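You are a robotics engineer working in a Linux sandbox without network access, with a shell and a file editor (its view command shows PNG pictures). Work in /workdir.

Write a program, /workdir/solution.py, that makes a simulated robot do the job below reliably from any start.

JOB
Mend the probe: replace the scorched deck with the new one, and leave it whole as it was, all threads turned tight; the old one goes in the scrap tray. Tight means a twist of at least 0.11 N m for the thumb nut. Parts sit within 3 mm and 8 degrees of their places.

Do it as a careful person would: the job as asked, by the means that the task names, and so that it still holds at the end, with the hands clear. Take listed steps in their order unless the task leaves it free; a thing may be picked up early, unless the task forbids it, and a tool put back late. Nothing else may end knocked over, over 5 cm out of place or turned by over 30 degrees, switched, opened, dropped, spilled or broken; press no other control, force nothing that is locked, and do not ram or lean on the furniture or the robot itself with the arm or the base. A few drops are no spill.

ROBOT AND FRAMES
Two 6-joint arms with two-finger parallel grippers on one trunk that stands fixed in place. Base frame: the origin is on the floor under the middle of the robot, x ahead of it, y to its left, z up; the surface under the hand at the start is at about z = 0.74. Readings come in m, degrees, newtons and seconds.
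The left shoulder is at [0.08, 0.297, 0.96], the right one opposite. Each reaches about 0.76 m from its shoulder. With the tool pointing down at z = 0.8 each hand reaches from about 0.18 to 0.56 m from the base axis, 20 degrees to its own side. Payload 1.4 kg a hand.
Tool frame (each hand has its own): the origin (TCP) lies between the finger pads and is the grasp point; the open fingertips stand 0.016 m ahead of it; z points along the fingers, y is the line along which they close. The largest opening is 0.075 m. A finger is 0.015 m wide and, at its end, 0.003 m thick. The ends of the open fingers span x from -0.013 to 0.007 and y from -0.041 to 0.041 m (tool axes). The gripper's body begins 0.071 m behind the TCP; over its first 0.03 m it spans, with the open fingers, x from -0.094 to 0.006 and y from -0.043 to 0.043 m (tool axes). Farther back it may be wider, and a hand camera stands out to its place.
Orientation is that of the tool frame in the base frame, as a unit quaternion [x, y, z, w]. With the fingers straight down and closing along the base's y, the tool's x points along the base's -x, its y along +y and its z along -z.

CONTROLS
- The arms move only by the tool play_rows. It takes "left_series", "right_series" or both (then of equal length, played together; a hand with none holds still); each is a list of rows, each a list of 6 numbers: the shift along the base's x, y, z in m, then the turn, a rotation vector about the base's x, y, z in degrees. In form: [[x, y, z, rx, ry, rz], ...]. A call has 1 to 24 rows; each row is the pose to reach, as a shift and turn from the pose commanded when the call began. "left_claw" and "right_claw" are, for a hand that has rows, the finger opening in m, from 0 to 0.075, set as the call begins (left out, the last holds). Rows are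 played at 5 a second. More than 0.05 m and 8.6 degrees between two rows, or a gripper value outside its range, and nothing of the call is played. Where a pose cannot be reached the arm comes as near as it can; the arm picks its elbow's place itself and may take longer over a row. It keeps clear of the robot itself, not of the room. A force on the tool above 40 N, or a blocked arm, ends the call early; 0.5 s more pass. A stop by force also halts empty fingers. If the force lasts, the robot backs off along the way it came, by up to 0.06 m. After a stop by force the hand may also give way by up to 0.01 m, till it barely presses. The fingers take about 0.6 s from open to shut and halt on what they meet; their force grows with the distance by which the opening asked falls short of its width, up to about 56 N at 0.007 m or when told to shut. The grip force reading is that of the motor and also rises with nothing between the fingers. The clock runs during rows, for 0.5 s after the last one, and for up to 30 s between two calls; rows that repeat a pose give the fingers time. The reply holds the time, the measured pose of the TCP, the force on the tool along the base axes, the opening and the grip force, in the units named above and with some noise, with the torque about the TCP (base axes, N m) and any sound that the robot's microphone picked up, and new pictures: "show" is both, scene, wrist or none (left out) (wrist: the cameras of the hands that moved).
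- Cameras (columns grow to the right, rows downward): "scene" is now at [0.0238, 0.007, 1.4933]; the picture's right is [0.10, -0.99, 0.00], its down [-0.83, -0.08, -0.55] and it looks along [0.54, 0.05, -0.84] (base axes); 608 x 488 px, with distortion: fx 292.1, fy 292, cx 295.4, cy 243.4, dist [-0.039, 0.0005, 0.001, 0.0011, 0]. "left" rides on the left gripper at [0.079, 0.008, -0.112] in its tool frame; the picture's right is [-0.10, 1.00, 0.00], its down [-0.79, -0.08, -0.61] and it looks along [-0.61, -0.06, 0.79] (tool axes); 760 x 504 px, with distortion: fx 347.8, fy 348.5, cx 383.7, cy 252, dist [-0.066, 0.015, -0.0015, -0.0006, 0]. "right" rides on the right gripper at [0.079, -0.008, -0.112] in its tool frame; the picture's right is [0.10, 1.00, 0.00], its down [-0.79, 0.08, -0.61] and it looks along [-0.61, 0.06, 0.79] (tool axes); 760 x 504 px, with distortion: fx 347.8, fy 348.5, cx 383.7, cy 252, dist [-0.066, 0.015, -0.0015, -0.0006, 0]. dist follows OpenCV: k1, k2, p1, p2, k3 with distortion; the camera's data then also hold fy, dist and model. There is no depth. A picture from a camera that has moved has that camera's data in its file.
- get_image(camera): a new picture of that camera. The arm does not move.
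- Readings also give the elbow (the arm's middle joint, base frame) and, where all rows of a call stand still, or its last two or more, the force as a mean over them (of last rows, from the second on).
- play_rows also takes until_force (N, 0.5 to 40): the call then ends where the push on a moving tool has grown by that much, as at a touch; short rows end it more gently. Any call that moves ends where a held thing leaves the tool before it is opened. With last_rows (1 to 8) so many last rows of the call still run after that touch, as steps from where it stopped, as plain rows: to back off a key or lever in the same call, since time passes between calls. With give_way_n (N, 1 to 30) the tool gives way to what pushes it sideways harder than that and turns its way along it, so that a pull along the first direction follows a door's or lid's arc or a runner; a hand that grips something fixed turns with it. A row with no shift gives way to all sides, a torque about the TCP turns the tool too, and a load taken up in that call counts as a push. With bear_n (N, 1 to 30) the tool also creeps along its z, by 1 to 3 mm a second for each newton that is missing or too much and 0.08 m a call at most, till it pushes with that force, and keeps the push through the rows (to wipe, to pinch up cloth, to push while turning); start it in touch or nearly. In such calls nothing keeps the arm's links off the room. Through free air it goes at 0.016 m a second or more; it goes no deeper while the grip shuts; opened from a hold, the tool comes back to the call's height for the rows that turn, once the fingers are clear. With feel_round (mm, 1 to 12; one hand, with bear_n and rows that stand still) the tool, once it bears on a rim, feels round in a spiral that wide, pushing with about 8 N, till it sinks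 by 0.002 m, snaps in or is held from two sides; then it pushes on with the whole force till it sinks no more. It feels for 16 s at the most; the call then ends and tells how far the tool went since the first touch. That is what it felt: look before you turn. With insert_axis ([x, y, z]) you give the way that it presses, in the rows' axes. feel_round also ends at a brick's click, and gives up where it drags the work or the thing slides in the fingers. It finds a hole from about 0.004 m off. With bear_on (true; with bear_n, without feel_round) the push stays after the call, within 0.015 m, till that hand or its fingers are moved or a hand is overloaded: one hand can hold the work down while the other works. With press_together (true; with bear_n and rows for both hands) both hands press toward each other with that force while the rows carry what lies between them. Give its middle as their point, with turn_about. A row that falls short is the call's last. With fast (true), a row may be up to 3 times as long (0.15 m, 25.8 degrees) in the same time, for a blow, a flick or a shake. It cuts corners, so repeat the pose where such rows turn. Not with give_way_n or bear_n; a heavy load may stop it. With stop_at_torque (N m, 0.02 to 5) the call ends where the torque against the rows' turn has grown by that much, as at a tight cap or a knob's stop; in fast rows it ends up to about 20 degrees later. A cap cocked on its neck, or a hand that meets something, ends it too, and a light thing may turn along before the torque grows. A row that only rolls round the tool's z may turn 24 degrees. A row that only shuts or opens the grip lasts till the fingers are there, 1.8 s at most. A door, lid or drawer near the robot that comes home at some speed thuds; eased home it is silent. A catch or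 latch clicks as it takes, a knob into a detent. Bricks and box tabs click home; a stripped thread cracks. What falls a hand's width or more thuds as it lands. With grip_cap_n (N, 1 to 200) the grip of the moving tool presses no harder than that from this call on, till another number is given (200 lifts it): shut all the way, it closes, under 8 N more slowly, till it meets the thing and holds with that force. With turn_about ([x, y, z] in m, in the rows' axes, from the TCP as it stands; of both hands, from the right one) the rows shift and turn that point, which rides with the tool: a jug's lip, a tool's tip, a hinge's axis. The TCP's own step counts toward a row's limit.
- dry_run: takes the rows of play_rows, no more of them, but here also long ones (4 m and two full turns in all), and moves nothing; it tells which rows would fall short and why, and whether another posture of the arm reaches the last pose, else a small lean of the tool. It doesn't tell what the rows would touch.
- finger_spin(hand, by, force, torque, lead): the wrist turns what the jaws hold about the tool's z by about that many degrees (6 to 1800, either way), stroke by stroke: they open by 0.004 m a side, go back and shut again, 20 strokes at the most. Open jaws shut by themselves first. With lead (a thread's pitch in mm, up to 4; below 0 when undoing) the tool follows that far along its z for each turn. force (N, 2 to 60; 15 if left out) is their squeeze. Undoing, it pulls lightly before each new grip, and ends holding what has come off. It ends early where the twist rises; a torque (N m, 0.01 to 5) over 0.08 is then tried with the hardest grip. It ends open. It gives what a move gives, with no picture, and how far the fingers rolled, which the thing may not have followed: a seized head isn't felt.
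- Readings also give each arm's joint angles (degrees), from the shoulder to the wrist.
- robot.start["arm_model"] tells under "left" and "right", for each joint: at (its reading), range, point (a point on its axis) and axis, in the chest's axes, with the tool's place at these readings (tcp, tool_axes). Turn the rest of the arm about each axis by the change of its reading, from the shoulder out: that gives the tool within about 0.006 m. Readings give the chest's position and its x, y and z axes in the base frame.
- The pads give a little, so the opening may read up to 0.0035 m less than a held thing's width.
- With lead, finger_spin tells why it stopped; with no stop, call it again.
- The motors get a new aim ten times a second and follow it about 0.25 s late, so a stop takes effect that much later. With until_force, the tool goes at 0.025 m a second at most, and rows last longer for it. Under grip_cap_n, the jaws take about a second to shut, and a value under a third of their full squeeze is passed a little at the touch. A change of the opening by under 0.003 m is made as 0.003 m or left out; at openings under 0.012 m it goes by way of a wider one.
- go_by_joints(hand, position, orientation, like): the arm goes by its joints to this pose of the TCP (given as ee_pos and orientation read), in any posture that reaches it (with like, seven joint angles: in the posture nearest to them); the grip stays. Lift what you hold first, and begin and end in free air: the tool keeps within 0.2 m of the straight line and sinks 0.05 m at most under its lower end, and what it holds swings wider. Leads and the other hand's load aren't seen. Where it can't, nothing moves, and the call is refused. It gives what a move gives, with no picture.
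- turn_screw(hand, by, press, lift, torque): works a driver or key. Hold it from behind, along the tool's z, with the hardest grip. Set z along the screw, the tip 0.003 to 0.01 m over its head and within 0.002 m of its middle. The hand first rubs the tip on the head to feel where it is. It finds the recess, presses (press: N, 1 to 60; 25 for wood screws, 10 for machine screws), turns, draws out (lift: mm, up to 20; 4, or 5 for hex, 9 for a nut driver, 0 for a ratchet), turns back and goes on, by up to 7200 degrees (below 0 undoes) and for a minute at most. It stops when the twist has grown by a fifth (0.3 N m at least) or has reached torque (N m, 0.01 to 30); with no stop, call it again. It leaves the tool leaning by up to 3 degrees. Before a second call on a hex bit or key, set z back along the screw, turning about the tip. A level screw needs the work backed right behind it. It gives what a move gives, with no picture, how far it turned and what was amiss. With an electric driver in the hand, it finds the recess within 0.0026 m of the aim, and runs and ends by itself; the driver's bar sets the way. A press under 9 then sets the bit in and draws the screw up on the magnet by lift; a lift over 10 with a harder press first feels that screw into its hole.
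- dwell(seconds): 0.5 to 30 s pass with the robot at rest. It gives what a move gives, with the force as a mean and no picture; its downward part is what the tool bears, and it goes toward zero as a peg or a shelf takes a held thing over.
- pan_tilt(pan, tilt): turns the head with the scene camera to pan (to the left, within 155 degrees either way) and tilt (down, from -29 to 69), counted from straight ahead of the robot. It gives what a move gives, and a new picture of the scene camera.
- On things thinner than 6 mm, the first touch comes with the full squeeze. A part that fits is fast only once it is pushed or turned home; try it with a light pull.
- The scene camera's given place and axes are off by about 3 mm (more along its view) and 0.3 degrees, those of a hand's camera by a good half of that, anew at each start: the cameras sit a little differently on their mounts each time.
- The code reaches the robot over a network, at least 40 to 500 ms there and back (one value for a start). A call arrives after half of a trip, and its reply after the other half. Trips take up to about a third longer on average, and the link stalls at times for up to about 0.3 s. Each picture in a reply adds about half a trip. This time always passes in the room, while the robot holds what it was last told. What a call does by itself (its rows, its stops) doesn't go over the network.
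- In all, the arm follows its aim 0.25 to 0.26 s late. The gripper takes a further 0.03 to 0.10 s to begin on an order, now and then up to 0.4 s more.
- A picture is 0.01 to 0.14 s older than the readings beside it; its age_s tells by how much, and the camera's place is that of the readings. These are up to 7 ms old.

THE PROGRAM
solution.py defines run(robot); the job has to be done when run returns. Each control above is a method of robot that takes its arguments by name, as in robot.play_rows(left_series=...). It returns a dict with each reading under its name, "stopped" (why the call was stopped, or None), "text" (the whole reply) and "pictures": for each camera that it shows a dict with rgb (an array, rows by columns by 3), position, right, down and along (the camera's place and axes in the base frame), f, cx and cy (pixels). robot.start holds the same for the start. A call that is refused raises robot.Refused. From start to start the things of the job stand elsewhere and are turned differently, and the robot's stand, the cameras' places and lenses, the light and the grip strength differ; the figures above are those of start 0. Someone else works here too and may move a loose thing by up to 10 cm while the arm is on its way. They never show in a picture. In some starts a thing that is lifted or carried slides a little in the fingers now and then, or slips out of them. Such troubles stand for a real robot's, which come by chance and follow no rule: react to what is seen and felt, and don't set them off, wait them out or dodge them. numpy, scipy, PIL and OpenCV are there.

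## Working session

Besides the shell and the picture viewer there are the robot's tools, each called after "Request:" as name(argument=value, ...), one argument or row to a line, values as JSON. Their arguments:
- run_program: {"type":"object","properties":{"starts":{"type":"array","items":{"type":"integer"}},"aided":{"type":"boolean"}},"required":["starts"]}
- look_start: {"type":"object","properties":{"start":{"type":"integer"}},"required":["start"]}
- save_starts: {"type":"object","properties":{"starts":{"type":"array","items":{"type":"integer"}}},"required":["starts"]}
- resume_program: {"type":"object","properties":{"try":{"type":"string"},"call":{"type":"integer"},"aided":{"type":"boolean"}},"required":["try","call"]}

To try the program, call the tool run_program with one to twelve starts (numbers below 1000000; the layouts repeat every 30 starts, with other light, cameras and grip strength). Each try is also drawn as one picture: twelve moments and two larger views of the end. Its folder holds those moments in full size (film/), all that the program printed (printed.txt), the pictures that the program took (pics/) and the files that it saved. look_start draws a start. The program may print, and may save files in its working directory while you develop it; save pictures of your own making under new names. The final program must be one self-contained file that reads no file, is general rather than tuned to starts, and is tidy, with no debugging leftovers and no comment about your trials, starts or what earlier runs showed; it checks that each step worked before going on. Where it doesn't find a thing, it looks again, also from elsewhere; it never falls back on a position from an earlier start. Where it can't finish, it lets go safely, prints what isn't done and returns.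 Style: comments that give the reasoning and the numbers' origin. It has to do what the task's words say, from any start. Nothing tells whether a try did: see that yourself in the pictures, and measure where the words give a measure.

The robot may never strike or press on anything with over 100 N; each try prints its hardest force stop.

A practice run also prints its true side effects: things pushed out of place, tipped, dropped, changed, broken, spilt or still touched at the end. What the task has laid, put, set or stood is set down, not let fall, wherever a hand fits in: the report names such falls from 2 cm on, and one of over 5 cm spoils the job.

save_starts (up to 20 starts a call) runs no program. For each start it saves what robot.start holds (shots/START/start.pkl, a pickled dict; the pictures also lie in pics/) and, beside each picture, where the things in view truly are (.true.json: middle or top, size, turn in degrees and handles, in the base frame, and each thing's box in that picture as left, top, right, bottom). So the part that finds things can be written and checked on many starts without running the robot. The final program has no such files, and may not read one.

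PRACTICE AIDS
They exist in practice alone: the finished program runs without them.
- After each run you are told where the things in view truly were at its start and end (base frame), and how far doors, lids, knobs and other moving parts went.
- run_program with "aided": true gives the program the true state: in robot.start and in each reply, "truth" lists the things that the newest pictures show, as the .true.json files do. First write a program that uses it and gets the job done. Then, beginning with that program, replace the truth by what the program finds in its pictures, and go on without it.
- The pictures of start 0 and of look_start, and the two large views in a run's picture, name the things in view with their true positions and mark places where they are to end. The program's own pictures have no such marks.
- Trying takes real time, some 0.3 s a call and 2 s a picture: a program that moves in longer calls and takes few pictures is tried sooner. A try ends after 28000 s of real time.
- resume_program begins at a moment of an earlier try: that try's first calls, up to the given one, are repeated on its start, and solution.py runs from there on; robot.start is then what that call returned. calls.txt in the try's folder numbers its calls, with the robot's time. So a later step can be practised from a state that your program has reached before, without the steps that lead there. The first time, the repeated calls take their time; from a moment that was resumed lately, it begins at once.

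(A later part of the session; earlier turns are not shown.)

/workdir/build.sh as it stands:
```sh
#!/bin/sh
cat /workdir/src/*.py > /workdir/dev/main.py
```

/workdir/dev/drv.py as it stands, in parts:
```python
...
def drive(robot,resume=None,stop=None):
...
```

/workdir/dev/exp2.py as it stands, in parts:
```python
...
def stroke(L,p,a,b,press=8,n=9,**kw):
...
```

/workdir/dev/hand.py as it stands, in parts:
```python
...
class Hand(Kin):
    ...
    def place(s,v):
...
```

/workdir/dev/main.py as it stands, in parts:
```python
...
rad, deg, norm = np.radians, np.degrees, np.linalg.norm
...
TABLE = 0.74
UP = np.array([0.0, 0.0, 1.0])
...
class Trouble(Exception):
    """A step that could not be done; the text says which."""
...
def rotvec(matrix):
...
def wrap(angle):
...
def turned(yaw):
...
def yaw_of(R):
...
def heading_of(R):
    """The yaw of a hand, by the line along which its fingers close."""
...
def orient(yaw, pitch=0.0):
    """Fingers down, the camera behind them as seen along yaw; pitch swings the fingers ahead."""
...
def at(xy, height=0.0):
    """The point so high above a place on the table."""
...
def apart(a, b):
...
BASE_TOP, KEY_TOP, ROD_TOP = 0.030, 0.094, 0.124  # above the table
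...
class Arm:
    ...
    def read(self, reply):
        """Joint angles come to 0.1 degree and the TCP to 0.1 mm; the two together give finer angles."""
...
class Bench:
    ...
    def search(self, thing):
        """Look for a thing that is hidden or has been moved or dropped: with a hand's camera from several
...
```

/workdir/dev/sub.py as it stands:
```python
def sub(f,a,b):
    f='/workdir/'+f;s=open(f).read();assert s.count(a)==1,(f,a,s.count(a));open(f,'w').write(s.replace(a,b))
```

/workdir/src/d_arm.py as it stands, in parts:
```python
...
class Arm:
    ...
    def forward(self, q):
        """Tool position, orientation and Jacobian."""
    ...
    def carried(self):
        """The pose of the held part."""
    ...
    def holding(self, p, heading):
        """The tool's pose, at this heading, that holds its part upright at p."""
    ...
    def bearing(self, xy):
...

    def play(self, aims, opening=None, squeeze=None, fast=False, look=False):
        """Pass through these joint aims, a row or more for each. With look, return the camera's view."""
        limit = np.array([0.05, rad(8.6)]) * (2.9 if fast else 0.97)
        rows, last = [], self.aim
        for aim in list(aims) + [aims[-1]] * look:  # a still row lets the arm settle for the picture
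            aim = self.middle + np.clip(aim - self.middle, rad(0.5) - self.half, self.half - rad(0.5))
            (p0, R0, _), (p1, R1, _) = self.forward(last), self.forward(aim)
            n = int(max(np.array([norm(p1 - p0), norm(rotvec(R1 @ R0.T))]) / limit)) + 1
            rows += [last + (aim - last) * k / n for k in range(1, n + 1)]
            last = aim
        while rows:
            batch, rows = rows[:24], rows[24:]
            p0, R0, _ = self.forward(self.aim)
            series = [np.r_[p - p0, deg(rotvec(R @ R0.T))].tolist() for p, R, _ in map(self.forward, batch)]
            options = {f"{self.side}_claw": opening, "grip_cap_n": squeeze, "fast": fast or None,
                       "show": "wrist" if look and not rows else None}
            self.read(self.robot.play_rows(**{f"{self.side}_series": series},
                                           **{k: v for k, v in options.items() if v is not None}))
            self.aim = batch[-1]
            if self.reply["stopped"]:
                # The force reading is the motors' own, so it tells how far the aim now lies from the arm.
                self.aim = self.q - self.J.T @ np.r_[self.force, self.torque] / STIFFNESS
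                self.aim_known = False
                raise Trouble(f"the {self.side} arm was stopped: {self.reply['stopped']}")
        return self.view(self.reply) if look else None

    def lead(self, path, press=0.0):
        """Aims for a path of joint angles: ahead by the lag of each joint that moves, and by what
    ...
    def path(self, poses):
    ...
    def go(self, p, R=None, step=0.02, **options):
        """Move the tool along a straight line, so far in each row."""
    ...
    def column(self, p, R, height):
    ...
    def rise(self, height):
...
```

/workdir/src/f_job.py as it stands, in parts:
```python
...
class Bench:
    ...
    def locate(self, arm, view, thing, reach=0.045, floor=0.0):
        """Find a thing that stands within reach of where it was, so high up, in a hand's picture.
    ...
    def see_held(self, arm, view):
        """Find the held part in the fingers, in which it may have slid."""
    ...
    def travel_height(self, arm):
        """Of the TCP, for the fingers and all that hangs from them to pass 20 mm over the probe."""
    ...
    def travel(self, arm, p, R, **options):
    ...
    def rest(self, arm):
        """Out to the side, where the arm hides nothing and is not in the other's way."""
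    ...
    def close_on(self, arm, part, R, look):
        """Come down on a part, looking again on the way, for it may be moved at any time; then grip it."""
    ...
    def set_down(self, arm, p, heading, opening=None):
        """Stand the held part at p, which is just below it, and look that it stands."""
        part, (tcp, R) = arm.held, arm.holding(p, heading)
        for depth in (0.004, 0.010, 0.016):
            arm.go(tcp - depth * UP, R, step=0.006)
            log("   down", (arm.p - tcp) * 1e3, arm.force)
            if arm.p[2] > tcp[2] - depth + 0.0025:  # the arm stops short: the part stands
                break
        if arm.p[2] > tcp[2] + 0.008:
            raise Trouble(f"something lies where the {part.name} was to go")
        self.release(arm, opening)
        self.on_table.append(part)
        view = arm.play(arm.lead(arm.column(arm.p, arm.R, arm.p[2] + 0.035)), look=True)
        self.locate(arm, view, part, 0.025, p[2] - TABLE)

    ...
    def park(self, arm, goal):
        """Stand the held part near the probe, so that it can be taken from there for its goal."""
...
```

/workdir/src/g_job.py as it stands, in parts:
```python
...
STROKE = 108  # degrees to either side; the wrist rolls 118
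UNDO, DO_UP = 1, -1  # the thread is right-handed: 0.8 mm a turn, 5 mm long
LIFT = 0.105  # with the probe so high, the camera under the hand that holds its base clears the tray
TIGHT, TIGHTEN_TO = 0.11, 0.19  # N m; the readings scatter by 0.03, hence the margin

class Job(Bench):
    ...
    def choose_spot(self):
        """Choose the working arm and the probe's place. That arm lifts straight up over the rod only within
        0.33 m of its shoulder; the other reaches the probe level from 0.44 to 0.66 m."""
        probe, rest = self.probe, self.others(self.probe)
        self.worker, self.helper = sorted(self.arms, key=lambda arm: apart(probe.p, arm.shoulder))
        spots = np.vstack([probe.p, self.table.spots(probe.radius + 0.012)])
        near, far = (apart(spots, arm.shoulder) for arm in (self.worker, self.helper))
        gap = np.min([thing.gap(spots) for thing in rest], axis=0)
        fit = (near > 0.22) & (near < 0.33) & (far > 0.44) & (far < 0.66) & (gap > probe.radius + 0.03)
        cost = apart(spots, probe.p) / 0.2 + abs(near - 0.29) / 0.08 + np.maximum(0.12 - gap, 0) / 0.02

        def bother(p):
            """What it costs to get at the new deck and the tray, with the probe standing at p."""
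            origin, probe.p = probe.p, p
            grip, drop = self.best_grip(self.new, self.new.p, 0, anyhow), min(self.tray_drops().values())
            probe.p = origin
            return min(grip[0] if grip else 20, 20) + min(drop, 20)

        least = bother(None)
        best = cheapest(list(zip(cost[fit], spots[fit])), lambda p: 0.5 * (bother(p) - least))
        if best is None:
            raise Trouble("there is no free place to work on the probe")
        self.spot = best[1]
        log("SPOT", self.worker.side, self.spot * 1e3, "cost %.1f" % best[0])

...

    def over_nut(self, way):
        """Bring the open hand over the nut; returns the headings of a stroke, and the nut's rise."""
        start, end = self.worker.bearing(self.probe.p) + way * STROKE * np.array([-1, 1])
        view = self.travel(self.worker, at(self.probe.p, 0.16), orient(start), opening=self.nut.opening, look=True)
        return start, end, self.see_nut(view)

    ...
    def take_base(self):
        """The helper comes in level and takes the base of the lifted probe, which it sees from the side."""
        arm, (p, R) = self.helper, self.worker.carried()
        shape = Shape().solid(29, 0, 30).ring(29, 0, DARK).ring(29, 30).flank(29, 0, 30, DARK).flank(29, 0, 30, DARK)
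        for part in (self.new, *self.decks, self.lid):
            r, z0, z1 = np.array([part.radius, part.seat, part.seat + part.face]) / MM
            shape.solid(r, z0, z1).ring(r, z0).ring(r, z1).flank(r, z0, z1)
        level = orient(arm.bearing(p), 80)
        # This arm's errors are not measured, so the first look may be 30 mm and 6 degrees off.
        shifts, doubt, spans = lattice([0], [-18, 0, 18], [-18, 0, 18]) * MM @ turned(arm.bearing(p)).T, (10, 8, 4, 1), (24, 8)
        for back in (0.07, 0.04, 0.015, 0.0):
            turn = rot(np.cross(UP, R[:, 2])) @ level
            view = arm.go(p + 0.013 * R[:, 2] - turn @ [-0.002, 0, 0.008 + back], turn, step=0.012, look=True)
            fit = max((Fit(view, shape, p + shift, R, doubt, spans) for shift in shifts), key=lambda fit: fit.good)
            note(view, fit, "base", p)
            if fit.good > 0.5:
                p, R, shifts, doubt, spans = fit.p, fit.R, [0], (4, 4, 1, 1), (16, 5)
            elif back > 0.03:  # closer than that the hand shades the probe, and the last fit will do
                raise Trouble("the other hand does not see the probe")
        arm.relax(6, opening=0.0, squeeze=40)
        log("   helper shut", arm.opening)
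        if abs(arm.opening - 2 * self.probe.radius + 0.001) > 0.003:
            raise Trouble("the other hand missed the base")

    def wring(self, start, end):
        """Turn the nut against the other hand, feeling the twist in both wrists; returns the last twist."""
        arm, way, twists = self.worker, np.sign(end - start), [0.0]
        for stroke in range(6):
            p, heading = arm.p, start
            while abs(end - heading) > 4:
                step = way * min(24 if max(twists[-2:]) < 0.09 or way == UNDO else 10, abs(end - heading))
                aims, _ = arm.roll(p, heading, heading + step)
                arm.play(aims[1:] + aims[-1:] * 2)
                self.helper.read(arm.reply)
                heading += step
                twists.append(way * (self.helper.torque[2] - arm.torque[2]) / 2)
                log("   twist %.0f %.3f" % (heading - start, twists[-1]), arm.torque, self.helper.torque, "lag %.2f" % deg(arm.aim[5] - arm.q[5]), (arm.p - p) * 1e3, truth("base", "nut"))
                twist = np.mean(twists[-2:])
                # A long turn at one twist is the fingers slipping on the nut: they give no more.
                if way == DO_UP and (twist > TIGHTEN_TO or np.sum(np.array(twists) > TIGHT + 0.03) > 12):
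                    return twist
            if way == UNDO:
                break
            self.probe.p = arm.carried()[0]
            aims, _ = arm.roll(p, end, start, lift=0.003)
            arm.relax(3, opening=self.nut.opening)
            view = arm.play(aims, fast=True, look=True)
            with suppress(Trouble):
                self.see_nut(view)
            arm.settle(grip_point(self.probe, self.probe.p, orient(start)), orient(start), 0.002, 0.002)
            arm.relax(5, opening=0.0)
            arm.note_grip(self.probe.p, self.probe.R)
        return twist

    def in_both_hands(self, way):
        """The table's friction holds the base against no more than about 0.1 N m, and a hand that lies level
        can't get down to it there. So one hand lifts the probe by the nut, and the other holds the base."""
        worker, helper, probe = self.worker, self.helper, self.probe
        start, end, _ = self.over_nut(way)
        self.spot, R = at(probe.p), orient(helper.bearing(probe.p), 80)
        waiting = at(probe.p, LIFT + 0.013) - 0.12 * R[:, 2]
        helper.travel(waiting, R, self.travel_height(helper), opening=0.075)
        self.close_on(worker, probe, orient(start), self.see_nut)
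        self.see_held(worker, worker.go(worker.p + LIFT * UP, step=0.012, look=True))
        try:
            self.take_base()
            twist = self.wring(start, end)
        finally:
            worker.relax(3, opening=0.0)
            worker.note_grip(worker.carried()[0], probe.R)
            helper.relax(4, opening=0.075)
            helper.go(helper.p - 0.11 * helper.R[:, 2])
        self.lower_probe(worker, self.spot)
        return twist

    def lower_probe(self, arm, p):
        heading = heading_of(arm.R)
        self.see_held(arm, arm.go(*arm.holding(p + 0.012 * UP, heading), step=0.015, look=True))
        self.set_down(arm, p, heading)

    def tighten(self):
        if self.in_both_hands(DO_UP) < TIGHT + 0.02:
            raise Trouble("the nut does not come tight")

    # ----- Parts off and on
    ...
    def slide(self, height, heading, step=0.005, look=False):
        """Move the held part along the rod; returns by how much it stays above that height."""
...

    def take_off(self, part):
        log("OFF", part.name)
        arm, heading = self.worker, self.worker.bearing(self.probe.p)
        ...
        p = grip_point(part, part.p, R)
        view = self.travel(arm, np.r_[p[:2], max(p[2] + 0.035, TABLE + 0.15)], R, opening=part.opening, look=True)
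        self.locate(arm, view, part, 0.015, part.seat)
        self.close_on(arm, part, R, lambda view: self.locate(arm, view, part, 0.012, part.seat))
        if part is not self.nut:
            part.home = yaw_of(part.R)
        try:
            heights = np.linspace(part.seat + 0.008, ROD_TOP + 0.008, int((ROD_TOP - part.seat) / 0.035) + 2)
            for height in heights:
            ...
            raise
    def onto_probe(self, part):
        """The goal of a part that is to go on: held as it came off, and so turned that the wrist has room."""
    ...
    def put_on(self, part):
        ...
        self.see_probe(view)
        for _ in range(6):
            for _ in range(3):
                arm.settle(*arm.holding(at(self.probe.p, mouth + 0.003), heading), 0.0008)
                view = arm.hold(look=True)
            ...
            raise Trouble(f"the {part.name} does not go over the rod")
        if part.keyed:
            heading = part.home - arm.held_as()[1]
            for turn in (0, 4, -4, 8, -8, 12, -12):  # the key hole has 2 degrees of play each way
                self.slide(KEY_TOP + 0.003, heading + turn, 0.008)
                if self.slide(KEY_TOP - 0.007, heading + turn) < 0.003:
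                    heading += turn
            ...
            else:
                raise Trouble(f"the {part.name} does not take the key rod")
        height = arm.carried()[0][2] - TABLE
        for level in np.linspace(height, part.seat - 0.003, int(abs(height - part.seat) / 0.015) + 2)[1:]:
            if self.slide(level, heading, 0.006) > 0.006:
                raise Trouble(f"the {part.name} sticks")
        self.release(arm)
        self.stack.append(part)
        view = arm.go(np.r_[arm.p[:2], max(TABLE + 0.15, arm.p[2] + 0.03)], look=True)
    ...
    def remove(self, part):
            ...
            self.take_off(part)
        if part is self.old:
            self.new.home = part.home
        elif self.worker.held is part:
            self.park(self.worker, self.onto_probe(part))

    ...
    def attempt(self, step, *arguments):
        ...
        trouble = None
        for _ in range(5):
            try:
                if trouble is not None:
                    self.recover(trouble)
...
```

```bash
cd /workdir && cat src/b_vision.py; cat dev/sm.py; nproc
```

```text
# ---------------------------------------------------------------------------------------------
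# Pictures and the fitting of outlines
# ---------------------------------------------------------------------------------------------

# Directions in RGB: how the inside of an outline differs from what lies outside it.
ANY = np.zeros(3)
DARK, LIGHT = -unit(np.ones(3)), unit(np.ones(3))
RED, GREEN = unit(np.array([2.0, -1, -1])), unit(np.array([-0.55, 0.80, -0.25]))
BLUE, PURPLE = unit(np.array([-0.65, -0.10, 0.75])), unit(np.array([-0.14, -0.63, 0.77]))
YELLOW = unit(np.array([0.54, 0.26, -0.80]))


class View:
    """A picture with its lens and its place (t, R) in the base frame."""

    def __init__(self, picture):
        self.img = picture["rgb"].astype(np.float32)
        self.K = np.array([[picture["f"], 0, picture["cx"]],
                           [0, picture.get("fy", picture["f"]), picture["cy"]], [0, 0, 1.0]])
        self.dist = np.array(picture.get("dist", np.zeros(5)), float)
        u, _, vt = np.linalg.svd(np.c_[picture["right"], picture["down"], picture["along"]])
        self.R, self.t = u @ vt, np.array(picture["position"], float)
        self.blocked = np.zeros(self.img.shape[:2], np.float32)

    def px(self, points):
        """Pixels of base-frame points; what lies behind or far beside the lens lands off the picture."""
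        c = (points - self.t) @ self.R
        x, y = (np.clip(c[..., k] / np.maximum(c[..., 2], 1e-4), -1.6, 1.6) for k in (0, 1))
        k1, k2, p1, p2, k3 = self.dist
        r = x * x + y * y
        g = 1 + r * (k1 + r * (k2 + r * k3))
        u = x * g + 2 * p1 * x * y + p2 * (r + 2 * x * x)
        v = y * g + p1 * (r + 2 * y * y) + 2 * p2 * x * y
        return np.stack([u * self.K[0, 0] + self.K[0, 2], v * self.K[1, 1] + self.K[1, 2]], -1)

    def sample(self, uv, image=None):
        image = self.img if image is None else image
        m = np.asarray(uv, np.float32).reshape(-1, uv.shape[-2], 2)
        out = cv2.remap(image, m[..., 0], m[..., 1], cv2.INTER_LINEAR, borderMode=cv2.BORDER_REPLICATE)
        return out.reshape(uv.shape[:-1] + image.shape[2:])

    def sees(self, uv):
        size = np.array(self.img.shape[1::-1])
        return (uv > 3).all(-1) & (uv < size - 4).all(-1) & (self.sample(uv, self.blocked) < 0.01)

    def block(self, points, margin=3):
        """Leave out of all fits what the hull of these points covers."""
        hull = cv2.convexHull(np.round(self.px(points)).astype(np.int32))
        cv2.fillPoly(self.blocked, [hull], 1)
        cv2.polylines(self.blocked, [hull], True, 1, 2 * margin)

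    def from_above(self, xy, reach, height, cell):
        """The picture redrawn on a level plane: its points, their colours, and which are in sight."""
        steps = np.arange(-reach, reach + cell / 2, cell)
        points = at(xy, height) + np.stack(np.broadcast_arrays(steps[:, None], steps, 0.0), -1)
        uv = self.px(points)
        return points, self.sample(uv), self.sees(uv)

    def likeness(self, colours, hue):
        """0..1 for how clearly colours have this hue. Most of a picture is grey: that sets the white."""
        c = colours / unit(np.median(self.img[::4, ::4].reshape(-1, 3), axis=0))
        c = (c - c.mean(-1, keepdims=True)) / (c.mean(-1, keepdims=True) + 10)
        along = c @ hue
        return np.clip((along - 1.8 * norm(c - along[..., None] * hue, axis=-1) - 0.05) / 0.15, 0, 1)


class Shape:
    """Edges of a thing, and upright cylinders that hide edges, in its own frame; given in mm."""

    def __init__(self):
        self.solids, self.rings, self.flanks, self.lines, self.blocks = [], [], [], [], []

    def solid(self, r, z0, z1, x=0, y=0):
        self.solids.append(np.array([x, y, r, z0, z1]) * MM)
        return self

    def ring(self, r, z, inside=ANY, x=0, y=0):
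        self.rings.append((*np.array([x, y, r, z]) * MM, inside))
        return self

    def flank(self, r, z0, z1, inside=ANY, x=0, y=0):
        self.flanks.append((*np.array([x, y, r, z0, z1]) * MM, inside))
        return self

    def line(self, a, b, inside=ANY):
        self.lines.append((np.array(a) * MM, np.array(b) * MM, inside))
        return self

    def box(self, x0, x1, y0, y1, z, inside=ANY):
        corners = [(x0, y0, z), (x1, y0, z), (x1, y1, z), (x0, y1, z)]
        for k in range(4):
            self.line(corners[k - 1], corners[k], inside)
        return self

    def block(self, x, y, z, inside):
        """The silhouette of a block that reaches so far from the origin."""
        self.blocks.append((np.array([(-x, -y), (x, -y), (x, y), (-x, y)]) * MM, z * MM, inside))
        return self

    def outline(self, eye, gap):
        """Points on the edges that an eye sees, about gap apart, their tangents and inside colours."""
        pieces = []
        for x, y, r, z, inside in self.rings:
            a = np.linspace(0, 2 * np.pi, max(12, int(2 * np.pi * r / gap)), endpoint=False)
            pieces.append((np.c_[x + r * np.cos(a), y + r * np.sin(a), 0 * a + z],
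                           np.c_[-np.sin(a), np.cos(a), 0 * a] * np.sign(eye[2] - z), inside))
        lines = list(self.lines)
        for x, y, r, z0, z1, inside in self.flanks:
            dx, dy = eye[:2] - [x, y]
            if np.hypot(dx, dy) > 1.2 * r:
                for side in (1, -1):
                    a = np.arctan2(dy, dx) + side * np.arccos(r / np.hypot(dx, dy))
                    ends = [np.array([x + r * np.cos(a), y + r * np.sin(a), z]) for z in (z0, z1)]
                    lines.append((*ends[::side], inside))
        for corners, z, inside in self.blocks:  # the foot of the sides that face the eye, the top of the others
            sides = [(a, b, z * ((eye[:2] - a) @ (a + b) < 0)) for a, b in zip(corners, np.roll(corners, -1, 0))]
            loop = np.array([(*corner, level) for a, b, level in sides for corner in (a, b)])
            lines += [(a, b, inside) for a, b in zip(loop, np.roll(loop, -1, 0)) if (a != b).any()]
        for a, b, inside in lines:
            n = max(2, int(norm(np.cross(b - a, unit(eye - a))) / gap))
            pieces.append((a + (np.arange(n)[:, None] + 0.5) / n * (b - a), np.tile(unit(b - a), (n, 1)), inside))
        points, tangents = (np.vstack([piece[k] for piece in pieces]) for k in (0, 1))
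        inside = np.vstack([np.tile(piece[2], (len(piece[0]), 1)) for piece in pieces])
        ray, seen = eye - points, np.ones(len(points), bool)
        for x, y, r, z0, z1 in self.solids:  # shrunk by 0.2 mm, so that none hides its own edges
            o = points[:, :2] - [x, y]
            a, b = (ray[:, :2] ** 2).sum(1) + 1e-12, (o * ray[:, :2]).sum(1)
            root = np.sqrt(np.maximum(b * b - a * ((o * o).sum(1) - (r - 2e-4) ** 2), 0))
            levels = np.sort((np.array([[z0 + 2e-4], [z1 - 2e-4]]) - points[:, 2]) / ray[:, 2], axis=0)
            enter = np.maximum(np.maximum((-b - root) / a, levels[0]), 0)
            seen &= enter >= np.minimum((-b + root) / a, levels[1])
        return points[seen], tangents[seen], inside[seen]


class Edges:
    """Edge strength along the normals of a drawn outline, and how the outline moves with its pose."""

    def __init__(self, view, shape, p, R, span):
        points, tangents, inside = shape.outline((view.t - p) @ R, 2.5 * norm(view.t - p) / view.K[0, 0])
        arms = points @ R.T
        uv = view.px(p + arms)
        keep = view.sees(uv)
        self.count, self.share = int(keep.sum()), keep.mean()
        if self.count < 12:
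            return
        arms, uv, inside = arms[keep], uv[keep], inside[keep]
        along = unit(view.px(p + arms + 1e-4 * tangents[keep] @ R.T) - uv)
        normal = np.c_[-along[:, 1], along[:, 0]]
        shift = np.stack([((view.px(p + arms + 1e-5 * e) - uv) * normal).sum(1) / 1e-5 for e in np.eye(3)], 1)
        self.J = np.c_[shift, np.cross(arms, shift)]
        self.uv, self.normal = uv, normal
        steps = np.arange(-span - 2, span + 2.01, 0.5)
        profile = sum(view.sample(uv[:, None] + normal[:, None] * steps[:, None] + along[:, None] * k)
                      for k in (-1, 0, 1)) / 3
        slope = 2 * gaussian_filter1d(profile, 1.6, axis=1, order=1)[:, 4:-4]
        signed = np.maximum(-(slope * inside[:, None]).sum(2), 0)
        self.steps = steps[4:-4]
        self.strength = e = np.where(inside.any(1)[:, None], signed, norm(slope, axis=2))
        self.crest = np.pad((e[:, 1:-1] >= e[:, :-2]) & (e[:, 1:-1] > e[:, 2:]), ((0, 0), (1, 1)))

    def refine(self, x, prior, weight, widths):
        """Robust least squares to the nearest crests; widths (px) narrow from round to round."""
        e, rows = self.strength, np.arange(self.count)
        for width in widths:
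            near = np.exp(-0.5 * ((self.steps - (self.J @ x)[:, None]) / (1.2 * width)) ** 2)
            k = np.clip((np.sqrt(e) * near * self.crest).argmax(1), 1, len(self.steps) - 2)
            a, b, c = e[rows, k - 1], e[rows, k], e[rows, k + 1]
            offset = self.steps[k] + 0.5 * np.clip(0.5 * (a - c) / np.minimum(a - 2 * b + c, -1e-6), -1, 1)
            b = b * self.crest[rows, k]
            w = b * b / (b * b + 16) / (1 + ((offset - self.J @ x) / width) ** 2) ** 2
            self.information = self.J.T @ (self.J * w[:, None])
            x = np.linalg.solve(self.information + weight, self.J.T @ (w * offset) + weight @ prior)
        # Grain gives slopes of up to about 2.5 grey levels a pixel.
        self.met = (np.abs(offset - self.J @ x) < 0.8) & (b > 2.5)
        return x

    def consensus(self, prior, weight):
        """The pose that most edges agree on, from many random sets of six crests."""
        e = self.strength
        chance = (e * e / (e * e + 36) * self.crest).ravel() ** 2 + 1e-9
        drawn = np.random.default_rng(0).choice(e.size, (1500, 6), p=chance / chance.sum())
        point, step = np.divmod(drawn, len(self.steps))
        Jt = self.J[point].transpose(0, 2, 1)
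        poses = np.linalg.solve(Jt @ self.J[point] + weight,
                                Jt @ self.steps[step][..., None] + (weight @ prior)[:, None])[..., 0]

        def score(xs):
            k = np.round((xs @ self.J.T - self.steps[0]) * 2).astype(int)
            hit = e[np.arange(self.count), np.clip(k, 0, len(self.steps) - 1)] * (k >= 0) * (k < len(self.steps))
            return (hit * hit / (hit * hit + 25)).sum(1) - ((xs - prior) @ weight * (xs - prior)).sum(1)

        best = np.vstack([poses[np.argsort(-score(poses))[:12]], np.zeros(6)])
        best = np.array([self.refine(x, prior, weight, (2, 1.2, 0.8)) for x in best])
        return best[score(best).argmax()]


class Fit:
    """The pose of a shape in a view. doubt: of the first guess, sideways and in height (mm), in tilt
    and in yaw (degrees). good: the share of the outline in sight that meets an edge."""

    def __init__(self, view, shape, p, R, doubt, spans=(10, 4)):
        side, height, tilt, yaw = doubt
        weight = np.diag(np.r_[np.array([side, side, height]) * MM, rad([tilt, tilt, yaw])] ** -2.0)
        self.p, self.R, self.good = p, R, 0.0
        for span in (*spans, 0, 0):
            self.edges = edges = Edges(view, shape, self.p, self.R, max(span, 3))
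            if edges.count < 12 or edges.share < 0.2:
                return
            prior = np.r_[p - self.p, rotvec(R @ self.R.T)]
            x = edges.consensus(prior, weight) if span else edges.refine(np.zeros(6), prior, weight, (1, 0.7, 0.5))
            self.p, self.R = self.p + x[:3], rot(x[3:]) @ self.R
        self.good = edges.met.mean()


def find_discs(view, xy, reach, radius, height, hue):
    """Places within reach of xy where a level disc of this radius and hue may be: the best few."""
    cell = max(0.001, 0.7 * norm(view.t - at(xy, height)) / view.K[0, 0])
    points, colours, seen = view.from_above(xy, reach + 1.5 * radius, height, cell)
    n = int(1.4 * radius / cell)
    dx, dy = np.mgrid[-n:n + 1, -n:n + 1] * cell
    r = np.hypot(dx, dy)

    def mean(image, kernel, factor=1.0):
        kernel = (kernel * factor / kernel.sum()).astype(np.float32)
        return cv2.filter2D((image * seen).astype(np.float32), -1, kernel, borderType=cv2.BORDER_CONSTANT)

    # Doubled angles make an edge count whichever of its sides is the brighter.
    gx, gy = np.gradient(cv2.GaussianBlur(colours, (0, 0), 1.0), axis=(0, 1))
    energy = (gx * gx + gy * gy).sum(2) + 6
    rim, angle = np.exp(-0.5 * ((r - radius) / cell) ** 2), 2 * np.arctan2(dy, dx)
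    score = (mean((gx * gx - gy * gy).sum(2) / energy, rim, np.cos(angle))
             + mean(2 * (gx * gy).sum(2) / energy, rim, np.sin(angle)))
    if hue is not None:
        like = view.likeness(colours, hue)
        inside = mean(like, r < radius)
        score = (score + inside - mean(like, (r > 1.2 * radius) & (r < 1.4 * radius))) * (inside > 0.2)
    score = score * (apart(points, xy) < reach)
    peak = (score == cv2.dilate(score, np.ones((n, n), np.uint8))) & (score > 0.15)
    return [at(p) for p in points[peak][np.argsort(-score[peak])[:int(2 + 15 * reach)]]]


class Table:
    """Where the scene camera sees bare table: smooth, and of the tint that most of it has."""
    CELL = 0.005

    def __init__(self, view):
        self.points, colours, seen = view.from_above(AHEAD, 0.7, 0.0, self.CELL)
        colours = cv2.GaussianBlur(colours, (0, 0), 0.8)
        grey = colours.mean(-1) + 1
        tint = colours / grey[..., None]
        middle = (np.abs(self.points[..., :2] - AHEAD) < [0.13, 0.3]).all(-1)
        # Shadows dim the table by up to 40 %, but softly: under 4 % from cell to cell.
        bare = (seen & (norm(tint - np.median(tint[middle], axis=0), axis=-1) < 0.09)
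                & (grey > 0.5 * np.median(grey[middle])) & (norm(np.gradient(np.log(grey)), axis=0) < 0.045))
        labels = cv2.connectedComponents(bare.astype(np.uint8), connectivity=4)[1]
        bare = (labels == np.bincount(labels[middle & bare], minlength=1).argmax()).astype(np.uint8)
        self.map = self.CELL * (cv2.distanceTransform(bare, cv2.DIST_L2, 5)
                                - cv2.distanceTransform(1 - bare, cv2.DIST_L2, 5))

    def room(self, p):
        """How far the table is bare around a place; below zero, how far it is to bare table."""
        cells = np.round((p[..., :2] - self.points[0, 0, :2]) / self.CELL).astype(int).clip(0, len(self.map) - 1)
        return self.map[cells[..., 0], cells[..., 1]]

    def spots(self, radius):
        points = self.points[::3, ::3].reshape(-1, 3)
        return points[self.room(points) > radius]

import sys,re,glob,collections,numpy as np
for d in sorted(sum([glob.glob('/workdir/runs/%s*'%a) for a in sys.argv[1:]],[])):
    print('==',d[14:]);low=collections.defaultdict(list);tw=[]
    for l in open(d+'/log.txt'):
        m=re.search(r'#(\d+) (.*?) \[.*? d \[(.*?)\] tilt ([\d.]+).*good ([\d.]+) share ([\d.]+)',l)
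        if m:
            dd=np.array(m.group(3).split(),float);tag=m.group(2);g=float(m.group(5))
            if g<.6: low[tag].append('%s:%.2f'%(m.group(1),g))
            if tag.startswith('held') and (np.abs(dd).max()>2.5 or float(m.group(4))>3.5) or tag.startswith('locate') and np.abs(dd).max()>12: print('  ',l[:150].rstrip())
        if re.search('TROUBLE|!!|SURPR|REFUSED|Traceback|Error',l): print('  ',l[:170].rstrip())
        if ' twist ' in l: tw.append(l.split()[4])
    print('   low',dict(low));print('   twist',len(tw),tw[-6:])
2
```

```bash
cd /workdir && grep -h -B3 -A2 REFUSED runs/02[2-5]_start*/log.txt | cut -c1-300 | head -30; grep -h -B8 -A3 "sticks" runs/02[2-5]_start*/log.txt | cut -c1-200 | head -40; du -sh runs; df -h /workdir | tail -1
```

```text
[447 839] TROUBLE something lies where the probe was to go
[450 843]     #305 held probe [ 372.2 -163.5  872.7] d [1.  1.7 2. ] tilt 4.7 yaw -7 good 0.06 share 0.75 | true err [ 5. -3. 12.] yaw 140 tilt 26
[452 845]    down [ -7.35  14.99 128.67] [ 5.5 -7.6 -2. ]
[456 848] REFUSED play_rows row 6 steps farther than a row can; nothing moved
[300 563]     #231 held shell [ 284.2 -121.1  836.5] d [ 0.6  0.6 -0.4] tilt 0.3 yaw -0 good 0.58 share 0.78 | true err [ 4. -2.  0.] yaw 154 tilt 0
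[300 563]     #232 probe [ 284.3 -121.3  738.9] d [ 0.3  0.1 -1.1] tilt 0.2 yaw 0 good 0.75 share 1.00 | true err [ 4. -1. -1.] yaw 154 tilt 0
[300 563]    off [-0.07  0.13  2.48]
[301 565]    slide 87 [ 0.77 -0.47 -1.54] [0.9 1.8 0.6]
[302 566]    slide 71 [-1.38 -0.77 -0.37] [ 0.4 -1.8  0.5]
[303 568]    slide 56 [-0.75 -0.99  1.03] [-0.1 -0.5  2.7]
[304 569]    slide 42 [-1.3  -1.29 -0.7 ] [-0.4  0.2  0.5]
[305 570]    slide 27 [-1.65 -1.54 12.22] [-1.3 -1.  10.4]
[305 570] TROUBLE the shell sticks
[307 574] PARK shell right 0 [ 410. -130.  740.] cost 0.7
[308 577]     #233 held shell [ 410.  -127.4  758.5] d [0.8 0.6 0.2] tilt 1.2 yaw -13 good 0.61 share 0.78 | true err [ 4. -2.  0.] yaw 154 tilt 1
[309 578]    down [-3.08 -0.67 -0.78] [-4.  -1.   2.7]
2.7G	runs
/dev/vda        252G  4.3G   77G   6% /
```

```bash
cd /workdir && PYTHONPATH=dev python3 - <<'EOF'
from sub import sub
# play: subdividing
sub('src/d_arm.py','''    def play(self, aims, opening=None''','''    def rows(self, a, b, limit):
        """The way from the joint angles a to b, in steps that shift and turn the tool by less than the limit."""
        (p0, R0, _), (p1, R1, _) = self.forward(a), self.forward(b)
        stops = np.linspace(a, b, int(max(np.array([norm(p1 - p0), norm(rotvec(R1 @ R0.T))]) / limit)) + 2)
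        return [b] if len(stops) == 2 else [row for step in zip(stops, stops[1:]) for row in self.rows(*step, limit)]

    def play(self, aims, opening=None''')
sub('src/d_arm.py','''        rows, last = [], self.aim
        for aim in list(aims) + [aims[-1]] * look:  # a still row lets the arm settle for the picture
            aim = self.middle + np.clip(aim - self.middle, rad(0.5) - self.half, self.half - rad(0.5))
            (p0, R0, _), (p1, R1, _) = self.forward(last), self.forward(aim)
            n = int(max(np.array([norm(p1 - p0), norm(rotvec(R1 @ R0.T))]) / limit)) + 1
            rows += [last + (aim - last) * k / n for k in range(1, n + 1)]
            last = aim
''','''        aims = np.array([*aims] + [aims[-1]] * look)  # a still row lets the arm settle for the picture
        aims = self.middle + np.clip(aims - self.middle, rad(0.5) - self.half, self.half - rad(0.5))
        rows = [row for step in zip([self.aim, *aims], aims) for row in self.rows(*step, limit)]
''')
# set_down look height
sub('src/f_job.py','''        view = arm.play(arm.lead(arm.column(arm.p, arm.R, arm.p[2] + 0.035)), look=True)
''','''        lift = 0.035 + 0.06 * abs(R[2, 0])  # the camera of a pitched hand is low, and would not see into the tray
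        view = arm.play(arm.lead(arm.column(arm.p, arm.R, arm.p[2] + lift)), look=True)
''')
g='src/g_job.py'
sub(g,'''LIFT = 0.105  # with the probe so high, the camera under the hand that holds its base clears the tray
''','''# Where the two hands meet, for a left working arm: well within both arms' reach, clear of the trunk, and
# so high that the camera under the level hand passes over the tray.
MEETING, LIFT = np.array([0.35, 0.21]), 0.105
''')
sub(g,'''        """Choose the working arm and the probe's place. That arm lifts straight up over the rod only within
        0.33 m of its shoulder; the other reaches the probe level from 0.44 to 0.66 m."""''','''        """Choose the working arm and the probe's place: that arm lifts straight up over the rod only within
        0.33 m of its shoulder."""''')
sub(g,'''        near, far = (apart(spots, arm.shoulder) for arm in (self.worker, self.helper))
        gap = np.min([thing.gap(spots) for thing in rest], axis=0)
        fit = (near > 0.22) & (near < 0.33) & (far > 0.44) & (far < 0.66) & (gap > probe.radius + 0.03)
''','''        near = apart(spots, self.worker.shoulder)
        gap = np.min([thing.gap(spots) for thing in rest], axis=0)
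        fit = (near > 0.22) & (near < 0.33) & (gap > probe.radius + 0.03)
''')
sub(g,'''            view = arm.go(p + 0.013 * R[:, 2] - turn @ [-0.002, 0, 0.008 + back], turn, step=0.012, look=True)
''','''            tcp = p + 0.013 * R[:, 2] - turn @ [-0.002, 0, 0.008 + back]
            view = arm.go(tcp, turn, step=0.012, look=True)
            if norm(arm.p - tcp) > 0.008:
                raise Trouble("the other hand does not get to the base")
''')
sub(g,'''        start, end, _ = self.over_nut(way)
        self.spot, R = at(probe.p), orient(helper.bearing(probe.p), 80)
        waiting = at(probe.p, LIFT + 0.013) - 0.12 * R[:, 2]
        helper.travel(waiting, R, self.travel_height(helper), opening=0.075)
        self.close_on(worker, probe, orient(start), self.see_nut)
        self.see_held(worker, worker.go(worker.p + LIFT * UP, step=0.012, look=True))
        try:
            self.take_base()
            twist = self.wring(start, end)
''','''        start, _, _ = self.over_nut(way)
        self.spot, meeting = at(probe.p), at(MEETING * [1, worker.outward], LIFT)
        self.close_on(worker, probe, orient(start), self.see_nut)
        self.see_held(worker, worker.go(worker.p + LIFT * UP, step=0.012, look=True))
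        start, end = self.stroke(meeting, way)
        self.see_held(worker, worker.go(*worker.holding(meeting, start), look=True))
        R = orient(helper.bearing(meeting), 80)
        helper.travel(meeting + 0.013 * UP - 0.12 * R[:, 2], R, self.travel_height(helper), opening=0.075)
        try:
            self.take_base()
            twist = self.wring(start, end)
''')
sub(g,'''            helper.go(helper.p - 0.11 * helper.R[:, 2])
        self.lower_probe(worker, self.spot)
        return twist

    def lower_probe(self, arm, p):
        heading = heading_of(arm.R)
        self.see_held(arm, arm.go(*arm.holding(p + 0.012 * UP, heading), step=0.015, look=True))
''','''            helper.go(helper.p - 0.11 * helper.R[:, 2])
        self.lower_probe(worker, self.spot)
        return twist

    def lower_probe(self, arm, p):
        """Bring the held probe over p at the height that it has, and stand it there."""
        for other in self.arms:
            if other is not arm:
                self.rest(other)
        heading = heading_of(arm.R) + arm.bearing(p) - arm.bearing(arm.p)
        arm.go(*arm.holding(np.r_[p[:2], arm.carried()[0][2]], heading))
        self.see_held(arm, arm.go(*arm.holding(p + 0.012 * UP, heading), step=0.015, look=True))
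''')
sub(g,'''    def over_nut(self, way):
        """Bring the open hand over the nut; returns the headings of a stroke, and the nut's rise."""
        start, end = self.worker.bearing(self.probe.p) + way * STROKE * np.array([-1, 1])
''','''    def stroke(self, p, way):
        """The hand's headings at the start and at the end of a stroke on the nut at p."""
        return self.worker.bearing(p) + way * STROKE * np.array([-1, 1])

    def over_nut(self, way):
        """Bring the open hand over the nut; returns the headings of a stroke, and the nut's rise."""
        start, end = self.stroke(self.probe.p, way)
''')
sub(g,'''        view = self.travel(arm, np.r_[p[:2], max(p[2] + 0.035, TABLE + 0.15)], R, opening=part.opening, look=True)
        self.locate(arm, view, part, 0.015, part.seat)
        self.close_on(arm, part, R, lambda view: self.locate(arm, view, part, 0.012, part.seat))
        if part is not self.nut:
            part.home = yaw_of(part.R)
''','''
        def look(view):
            if part is self.old:  # soot hides its edges and its marks, so go by the base and the other decks
                self.locate(arm, view, self.probe, 0.015)
                part.p, part.R = at(self.probe.p, part.seat), turned(self.decks[0].home)
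            else:
                self.locate(arm, view, part, 0.015, part.seat)

        look(self.travel(arm, np.r_[p[:2], max(p[2] + 0.035, TABLE + 0.15)], R, opening=part.opening, look=True))
        self.close_on(arm, part, R, look)
        if part is not self.nut and part.home is None:
            part.home = yaw_of(part.R)
''')
sub(g,'''        if part is self.old:
            self.new.home = part.home
        elif self.worker.held is part:
''','''        if part is self.decks[0]:  # all decks sit on one key rod: take the middle of the three yaws seen
            self.key_at(min((deck.home for deck in self.decks),
                            key=lambda yaw: sum(abs(wrap(deck.home - yaw)) for deck in self.decks)))
        if part is not self.old and self.worker.held is part:
''')
sub(g,'''        if part.keyed:
            for deck in self.decks:
                deck.home = yaw_of(part.R)

''','''        if part.keyed and abs(wrap(yaw_of(part.R) - part.home)) < 25:
            self.key_at(yaw_of(part.R))

    def key_at(self, yaw):
        for deck in (self.new, *self.decks):
            deck.home = yaw

''')
sub(g,'''            else:
                raise Trouble(f"the {part.name} does not take the key rod")
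        height = arm.carried()[0][2] - TABLE
        for level in np.linspace(height, part.seat - 0.003, int(abs(height - part.seat) / 0.015) + 2)[1:]:
            if self.slide(level, heading, 0.006) > 0.006:
                raise Trouble(f"the {part.name} sticks")
''','''            else:
                self.slide(ROD_TOP + 0.01, heading, 0.008, look=True)
                self.park(arm, self.onto_probe(part))  # on the table its key hole is looked for anew
                raise Trouble(f"the {part.name} does not take the key rod")
        height = arm.carried()[0][2] - TABLE
        for level in np.linspace(height, part.seat - 0.003, int(abs(height - part.seat) / 0.015) + 2)[1:]:
            for _ in range(3):
                if self.slide(level, heading, 0.006) < 0.006:
                    break
                self.wiggle(heading)
            else:
                raise Trouble(f"the {part.name} sticks")
''')
sub(g,'''    def take_off(self, part):
''','''    def wiggle(self, heading):
        """Circle round the rod, barely bearing down, so that a rim that has caught on a deck slips off it."""
        arm = self.worker
        p, R = arm.holding(at(self.probe.p), heading)
        middle = np.r_[p[:2], arm.p[2] - 0.001]
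        arm.play(arm.lead(arm.path((middle + turned(yaw) @ [0.002, 0, 0], R) for yaw in range(0, 361, 60))))

    def take_off(self, part):
''')
sub(g,'''        for _ in range(5):
            try:
                if trouble is not None:''','''        for _ in range(6):
            try:
                if trouble is not None:''')
sub(g,'''                p = arm.carried()[0]
                self.lower_probe(arm, self.spot if apart(p, self.spot) < 0.03 else at(p))
''','''                p = arm.carried()[0]
                self.lower_probe(arm, self.spot if p[2] > TABLE + 0.03 else at(p))
''')
EOF
./build.sh; python3 -c "
import sys; sys.path.insert(0,'dev'); import drv"; cat dev/t7.py
```

```text
import sys,time,pickle,json;sys.path.insert(0,'/workdir/dev');sys.path.insert(0,'/workdir')
from drv import *
import tab
M.log=lambda *a:None;M.note=lambda *a:None
class Fake:
    def __init__(s,st): s.start=st
for s in map(int,sys.argv[1:]):
    st=pickle.load(open(f'/workdir/shots/{s}/start.pkl','rb'));J=Job(Fake(st));T=tab.truth(s)
    J.table=Table(View(st['pictures']['scene']))
    J.probe.p=at(T['probe base']['centre']);J.new.p=at(T['new deck']['centre']);J.new.R=turned(T['new deck']['yaw'])
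    t=T.get('scrap tray') or {2:dict(centre=[.705,.065],yaw=50),5:dict(centre=[.65,.05],yaw=0)}[s%30];J.tray.p=at(t['centre']);J.tray.R=turned(t['yaw'])
    t0=time.process_time()
    try: J.choose_spot()
    except Trouble as e: print(s,e);continue
    t1=time.process_time();J.probe.p=J.spot
    g=J.best_grip(J.new,J.new.p,0,anyhow);d=J.tray_drops()
    print(s,J.worker.side,J.spot[:2],'t %.1f %.1f'%(t1-t0,time.process_time()-t1),'new',g and (round(g[0],1),g[1].side,*g[2:]),'tray',{(a.side[0],p):round(float(c),1) for (a,p),c in d.items() if c<np.inf})
```

```bash
cd /workdir && time python3 dev/t7.py $(seq 0 29) 2>&1 | cut -c1-200
```

```text
0 left [0.34 0.2 ] t 0.9 0.4 new (np.float64(2.8), 'right', 0, 15) tray {('l', 0): 0.8, ('l', 15): 0.6, ('l', 27): 0.7, ('l', 37): 0.8, ('l', 44): 1.5, ('l', 49): 1.9, ('r', 0): 3.4, ('r', 15): 0.9, (
1 left [0.35 0.26] t 0.8 0.3 new (np.float64(0.5), 'left', -20, 0) tray {('l', 27): 2.5, ('l', 37): 1.3, ('l', 44): 1.9, ('l', 49): 2.3, ('r', 15): 2.1, ('r', 27): 0.6, ('r', 37): 0.9, ('r', 44): 1.6,
2 left [0.37 0.22] t 0.3 0.1 new (np.float64(3.2), 'left', -20, 49) tray {('l', 49): 3.5}
3 left [0.34 0.2 ] t 0.6 0.3 new (np.float64(0.8), 'left', -70, 0) tray {('l', 37): 1.8, ('l', 44): 2.0, ('l', 49): 2.4, ('r', 15): 0.6, ('r', 27): 0.5, ('r', 37): 0.6, ('r', 44): 1.3, ('r', 49): 1.7}
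4 left [0.32 0.17] t 0.7 0.3 new (np.float64(0.0), 'left', 0, 0) tray {('l', 15): 2.1, ('l', 27): 0.8, ('l', 37): 1.0, ('l', 44): 1.7, ('l', 49): 2.1, ('r', -12): 3.6, ('r', 0): 0.6, ('r', 15): 0.3, (
5 left [0.35 0.29] t 0.4 0.2 new (np.float64(1.9), 'left', 0, 37) tray {('l', 37): 3.8, ('l', 44): 3.8, ('l', 49): 4.0}
6 left [0.35 0.28] t 0.8 0.4 new (np.float64(0.8), 'left', -70, 0) tray {('l', 15): 0.2, ('l', 27): 0.3, ('l', 37): 0.5, ('l', 44): 1.1, ('l', 49): 1.5, ('r', 0): 3.3, ('r', 15): 2.4, ('r', 27): 2.5, 
7 left [0.35 0.31] t 0.7 0.3 new (np.float64(0.0), 'left', 0, 0) tray {('l', 15): 1.1, ('l', 27): 0.5, ('l', 37): 0.8, ('l', 44): 1.5, ('l', 49): 1.9, ('r', 27): 3.8, ('r', 37): 1.3, ('r', 44): 1.9, (
8 left [0.35 0.37] t 0.5 0.2 new (np.float64(0.0), 'left', 0, 0) tray {('l', 15): 3.3, ('l', 27): 0.4, ('l', 37): 0.6, ('l', 44): 1.2, ('l', 49): 1.6, ('r', 49): 2.9}
9 left [0.34 0.2 ] t 0.8 0.4 new (np.float64(2.4), 'left', 0, 27) tray {('l', 37): 2.9, ('l', 44): 2.5, ('l', 49): 2.6, ('r', 15): 3.3, ('r', 27): 1.8, ('r', 37): 2.2, ('r', 44): 2.5, ('r', 49): 2.9}
10 left [0.35 0.34] t 0.9 0.4 new (np.float64(0.0), 'left', 0, 0) tray {('l', 15): 1.3, ('l', 27): 0.8, ('l', 37): 1.0, ('l', 44): 1.6, ('l', 49): 2.0, ('r', 15): 1.0, ('r', 27): 1.1, ('r', 37): 1.6, 
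11 left [0.32 0.17] t 0.7 0.3 new (np.float64(0.0), 'left', 0, 0) tray {('l', 15): 1.1, ('l', 27): 0.5, ('l', 37): 0.8, ('l', 44): 1.5, ('l', 49): 1.9, ('r', 27): 3.8, ('r', 37): 1.3, ('r', 44): 1.9, 
12 left [0.35 0.29] t 0.6 0.3 new (np.float64(0.0), 'left', 0, 0) tray {('l', 15): 0.5, ('l', 27): 0.5, ('l', 37): 0.7, ('l', 44): 1.5, ('l', 49): 1.8, ('r', 27): 3.9, ('r', 44): 3.4, ('r', 49): 3.2}
13 left [0.34 0.2 ] t 0.5 0.2 new (np.float64(0.8), 'left', 45, 0) tray {('l', 44): 2.8, ('l', 49): 2.7, ('r', 15): 0.3, ('r', 27): 0.4, ('r', 37): 0.6, ('r', 44): 1.3, ('r', 49): 1.6}
14 left [0.31 0.14] t 0.8 0.3 new (np.float64(0.0), 'left', 0, 0) tray {('l', 27): 0.7, ('l', 37): 1.1, ('l', 44): 1.7, ('l', 49): 2.1, ('r', 27): 0.9, ('r', 37): 1.2, ('r', 44): 1.8, ('r', 49): 2.2}
15 left [0.35 0.26] t 0.6 0.3 new (np.float64(1.8), 'left', 0, 37) tray {('l', 37): 0.8, ('l', 44): 1.1, ('l', 49): 1.5, ('r', 37): 1.7, ('r', 44): 2.0, ('r', 49): 2.4}
16 right [ 0.29 -0.11] t 0.6 0.3 new (np.float64(0.0), 'right', 0, 0) tray {('r', -12): 1.8, ('r', 0): 0.8, ('r', 15): 0.5, ('r', 27): 0.6, ('r', 37): 0.7, ('r', 44): 1.4, ('r', 49): 1.8}
17 left [0.32 0.17] t 0.6 0.3 new (np.float64(0.7), 'left', 0, 0) tray {('l', 37): 1.8, ('l', 44): 2.8, ('l', 49): 2.8, ('r', 15): 0.6, ('r', 27): 0.5, ('r', 37): 0.6, ('r', 44): 1.3, ('r', 49): 1.7}
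18 left [0.35 0.26] t 0.5 0.2 new (np.float64(3.0), 'right', 20, 15) tray {('l', 37): 2.1, ('l', 44): 2.0, ('l', 49): 2.4, ('r', 49): 3.6}
19 left [0.28 0.1 ] t 0.6 0.2 new (np.float64(0.8), 'left', 70, 0) tray {('l', 27): 3.8, ('l', 37): 4.3, ('l', 44): 3.6, ('l', 49): 3.3, ('r', 44): 2.1, ('r', 49): 2.1}
20 left [0.35 0.31] t 0.8 0.4 new (np.float64(0.1), 'left', 0, 0) tray {('l', 27): 0.7, ('l', 37): 1.1, ('l', 44): 1.7, ('l', 49): 2.1, ('r', 27): 0.9, ('r', 37): 1.2, ('r', 44): 2.1, ('r', 49): 2.5}
21 left [0.35 0.26] t 0.7 0.3 new (np.float64(0.5), 'left', 45, 0) tray {('l', 15): 0.2, ('l', 27): 0.2, ('l', 37): 0.4, ('l', 44): 1.1, ('l', 49): 1.4, ('r', 27): 1.8, ('r', 37): 1.7, ('r', 44): 3.0,
22 left [0.35 0.28] t 0.4 0.2 new (np.float64(0.1), 'left', 0, 0) tray {('l', 49): 3.0, ('r', 37): 3.6, ('r', 44): 1.6, ('r', 49): 1.7}
23 left [0.32 0.16] t 0.5 0.2 new (np.float64(0.8), 'left', 0, 15) tray {('l', -12): 1.7, ('l', 0): 0.6, ('l', 15): 0.3, ('l', 27): 0.5, ('l', 37): 0.6, ('l', 44): 1.4, ('l', 49): 1.7}
24 left [0.35 0.32] t 1.0 0.5 new (np.float64(0.5), 'left', 45, 0) tray {('l', -12): 1.7, ('l', 0): 0.6, ('l', 15): 0.3, ('l', 27): 0.4, ('l', 37): 0.6, ('l', 44): 1.3, ('l', 49): 1.6, ('r', -12): 3.4
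25 left [0.35 0.29] t 0.7 0.3 new (np.float64(0.0), 'left', 0, 0) tray {('l', 15): 1.1, ('l', 27): 0.5, ('l', 37): 0.8, ('l', 44): 1.5, ('l', 49): 1.9, ('r', 27): 3.8, ('r', 37): 1.3, ('r', 44): 1.9, 
26 left [0.37 0.21] t 0.8 0.3 new (np.float64(0.0), 'left', 0, 0) tray {('l', 27): 0.7, ('l', 37): 1.1, ('l', 44): 1.7, ('l', 49): 2.1, ('r', 27): 0.9, ('r', 37): 1.2, ('r', 44): 1.8, ('r', 49): 2.2}
27 left [0.35 0.26] t 1.0 0.5 new (np.float64(2.0), 'left', 0, 15) tray {('l', -12): 2.6, ('l', 0): 2.2, ('l', 15): 1.3, ('l', 27): 1.5, ('l', 37): 1.9, ('l', 44): 2.3, ('l', 49): 2.7, ('r', -12): 4.5
28 left [0.31 0.16] t 0.8 0.3 new (np.float64(0.5), 'left', -45, 0) tray {('l', 27): 0.7, ('l', 37): 1.1, ('l', 44): 1.7, ('l', 49): 2.1, ('r', 27): 0.9, ('r', 37): 1.2, ('r', 44): 1.8, ('r', 49): 2.2
29 left [0.35 0.32] t 0.9 0.4 new (np.float64(0.5), 'left', 45, 0) tray {('l', -12): 3.5, ('l', 0): 1.1, ('l', 15): 0.7, ('l', 27): 0.9, ('l', 37): 1.2, ('l', 44): 2.3, ('l', 49): 2.8, ('r', 0): 4.3, 
real	0m31.264s
user	0m35.163s
sys	0m0.418s
```

```bash
cd /workdir && cp solution.py dev/solution_dev.py && cat > dev/release.py <<'EOF'
"""src/*.py -> solution.py without the dev hooks"""
import glob,re,ast
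text=''.join(open(f).read() for f in sorted(glob.glob('/workdir/src/*.py')))
lines=[l for l in text.split('\n') if not re.match(r'\s*(log|note)\(',l)]
out='\n'.join(lines)
out=re.sub(r'\n{4,}','\n\n\n',out).rstrip('\n')+'\n'
ast.parse(out)
assert not re.search(r'\b(log|note|truth)\(',out.replace('np.log(','')),re.findall(r'.*\b(?:log|note|truth)\(.*',out)
open('/workdir/solution.py','w').write(out)
print(len(out.split('\n')),'lines; longest',max(map(len,out.split('\n'))))
EOF
cat > dev.sh <<'EOF'
#!/bin/sh
# make solution.py the dev driver; optional args are passed to drive()
/workdir/build.sh
cat > /workdir/solution.py <<E2
import sys; sys.path.insert(0,'/workdir/dev'); import drv
def run(robot): drv.drive(robot$1)
E2
EOF
chmod +x dev.sh; python3 dev/release.py; python3 -m pyflakes solution.py 2>&1 | head; ./dev.sh; cat solution.py; grep -n "MEETING\|def wiggle\|def key_at" dev/main.py
```

```text
1572 lines; longest 127
python3.13: No module named pyflakes
import sys; sys.path.insert(0,'/workdir/dev'); import drv
def run(robot): drv.drive(robot)
1115:MEETING, LIFT = np.array([0.35, 0.21]), 0.105
1313:        self.spot, meeting = at(probe.p), at(MEETING * [1, worker.outward], LIFT)
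1368:    def wiggle(self, heading):
1459:    def key_at(self, yaw):
```

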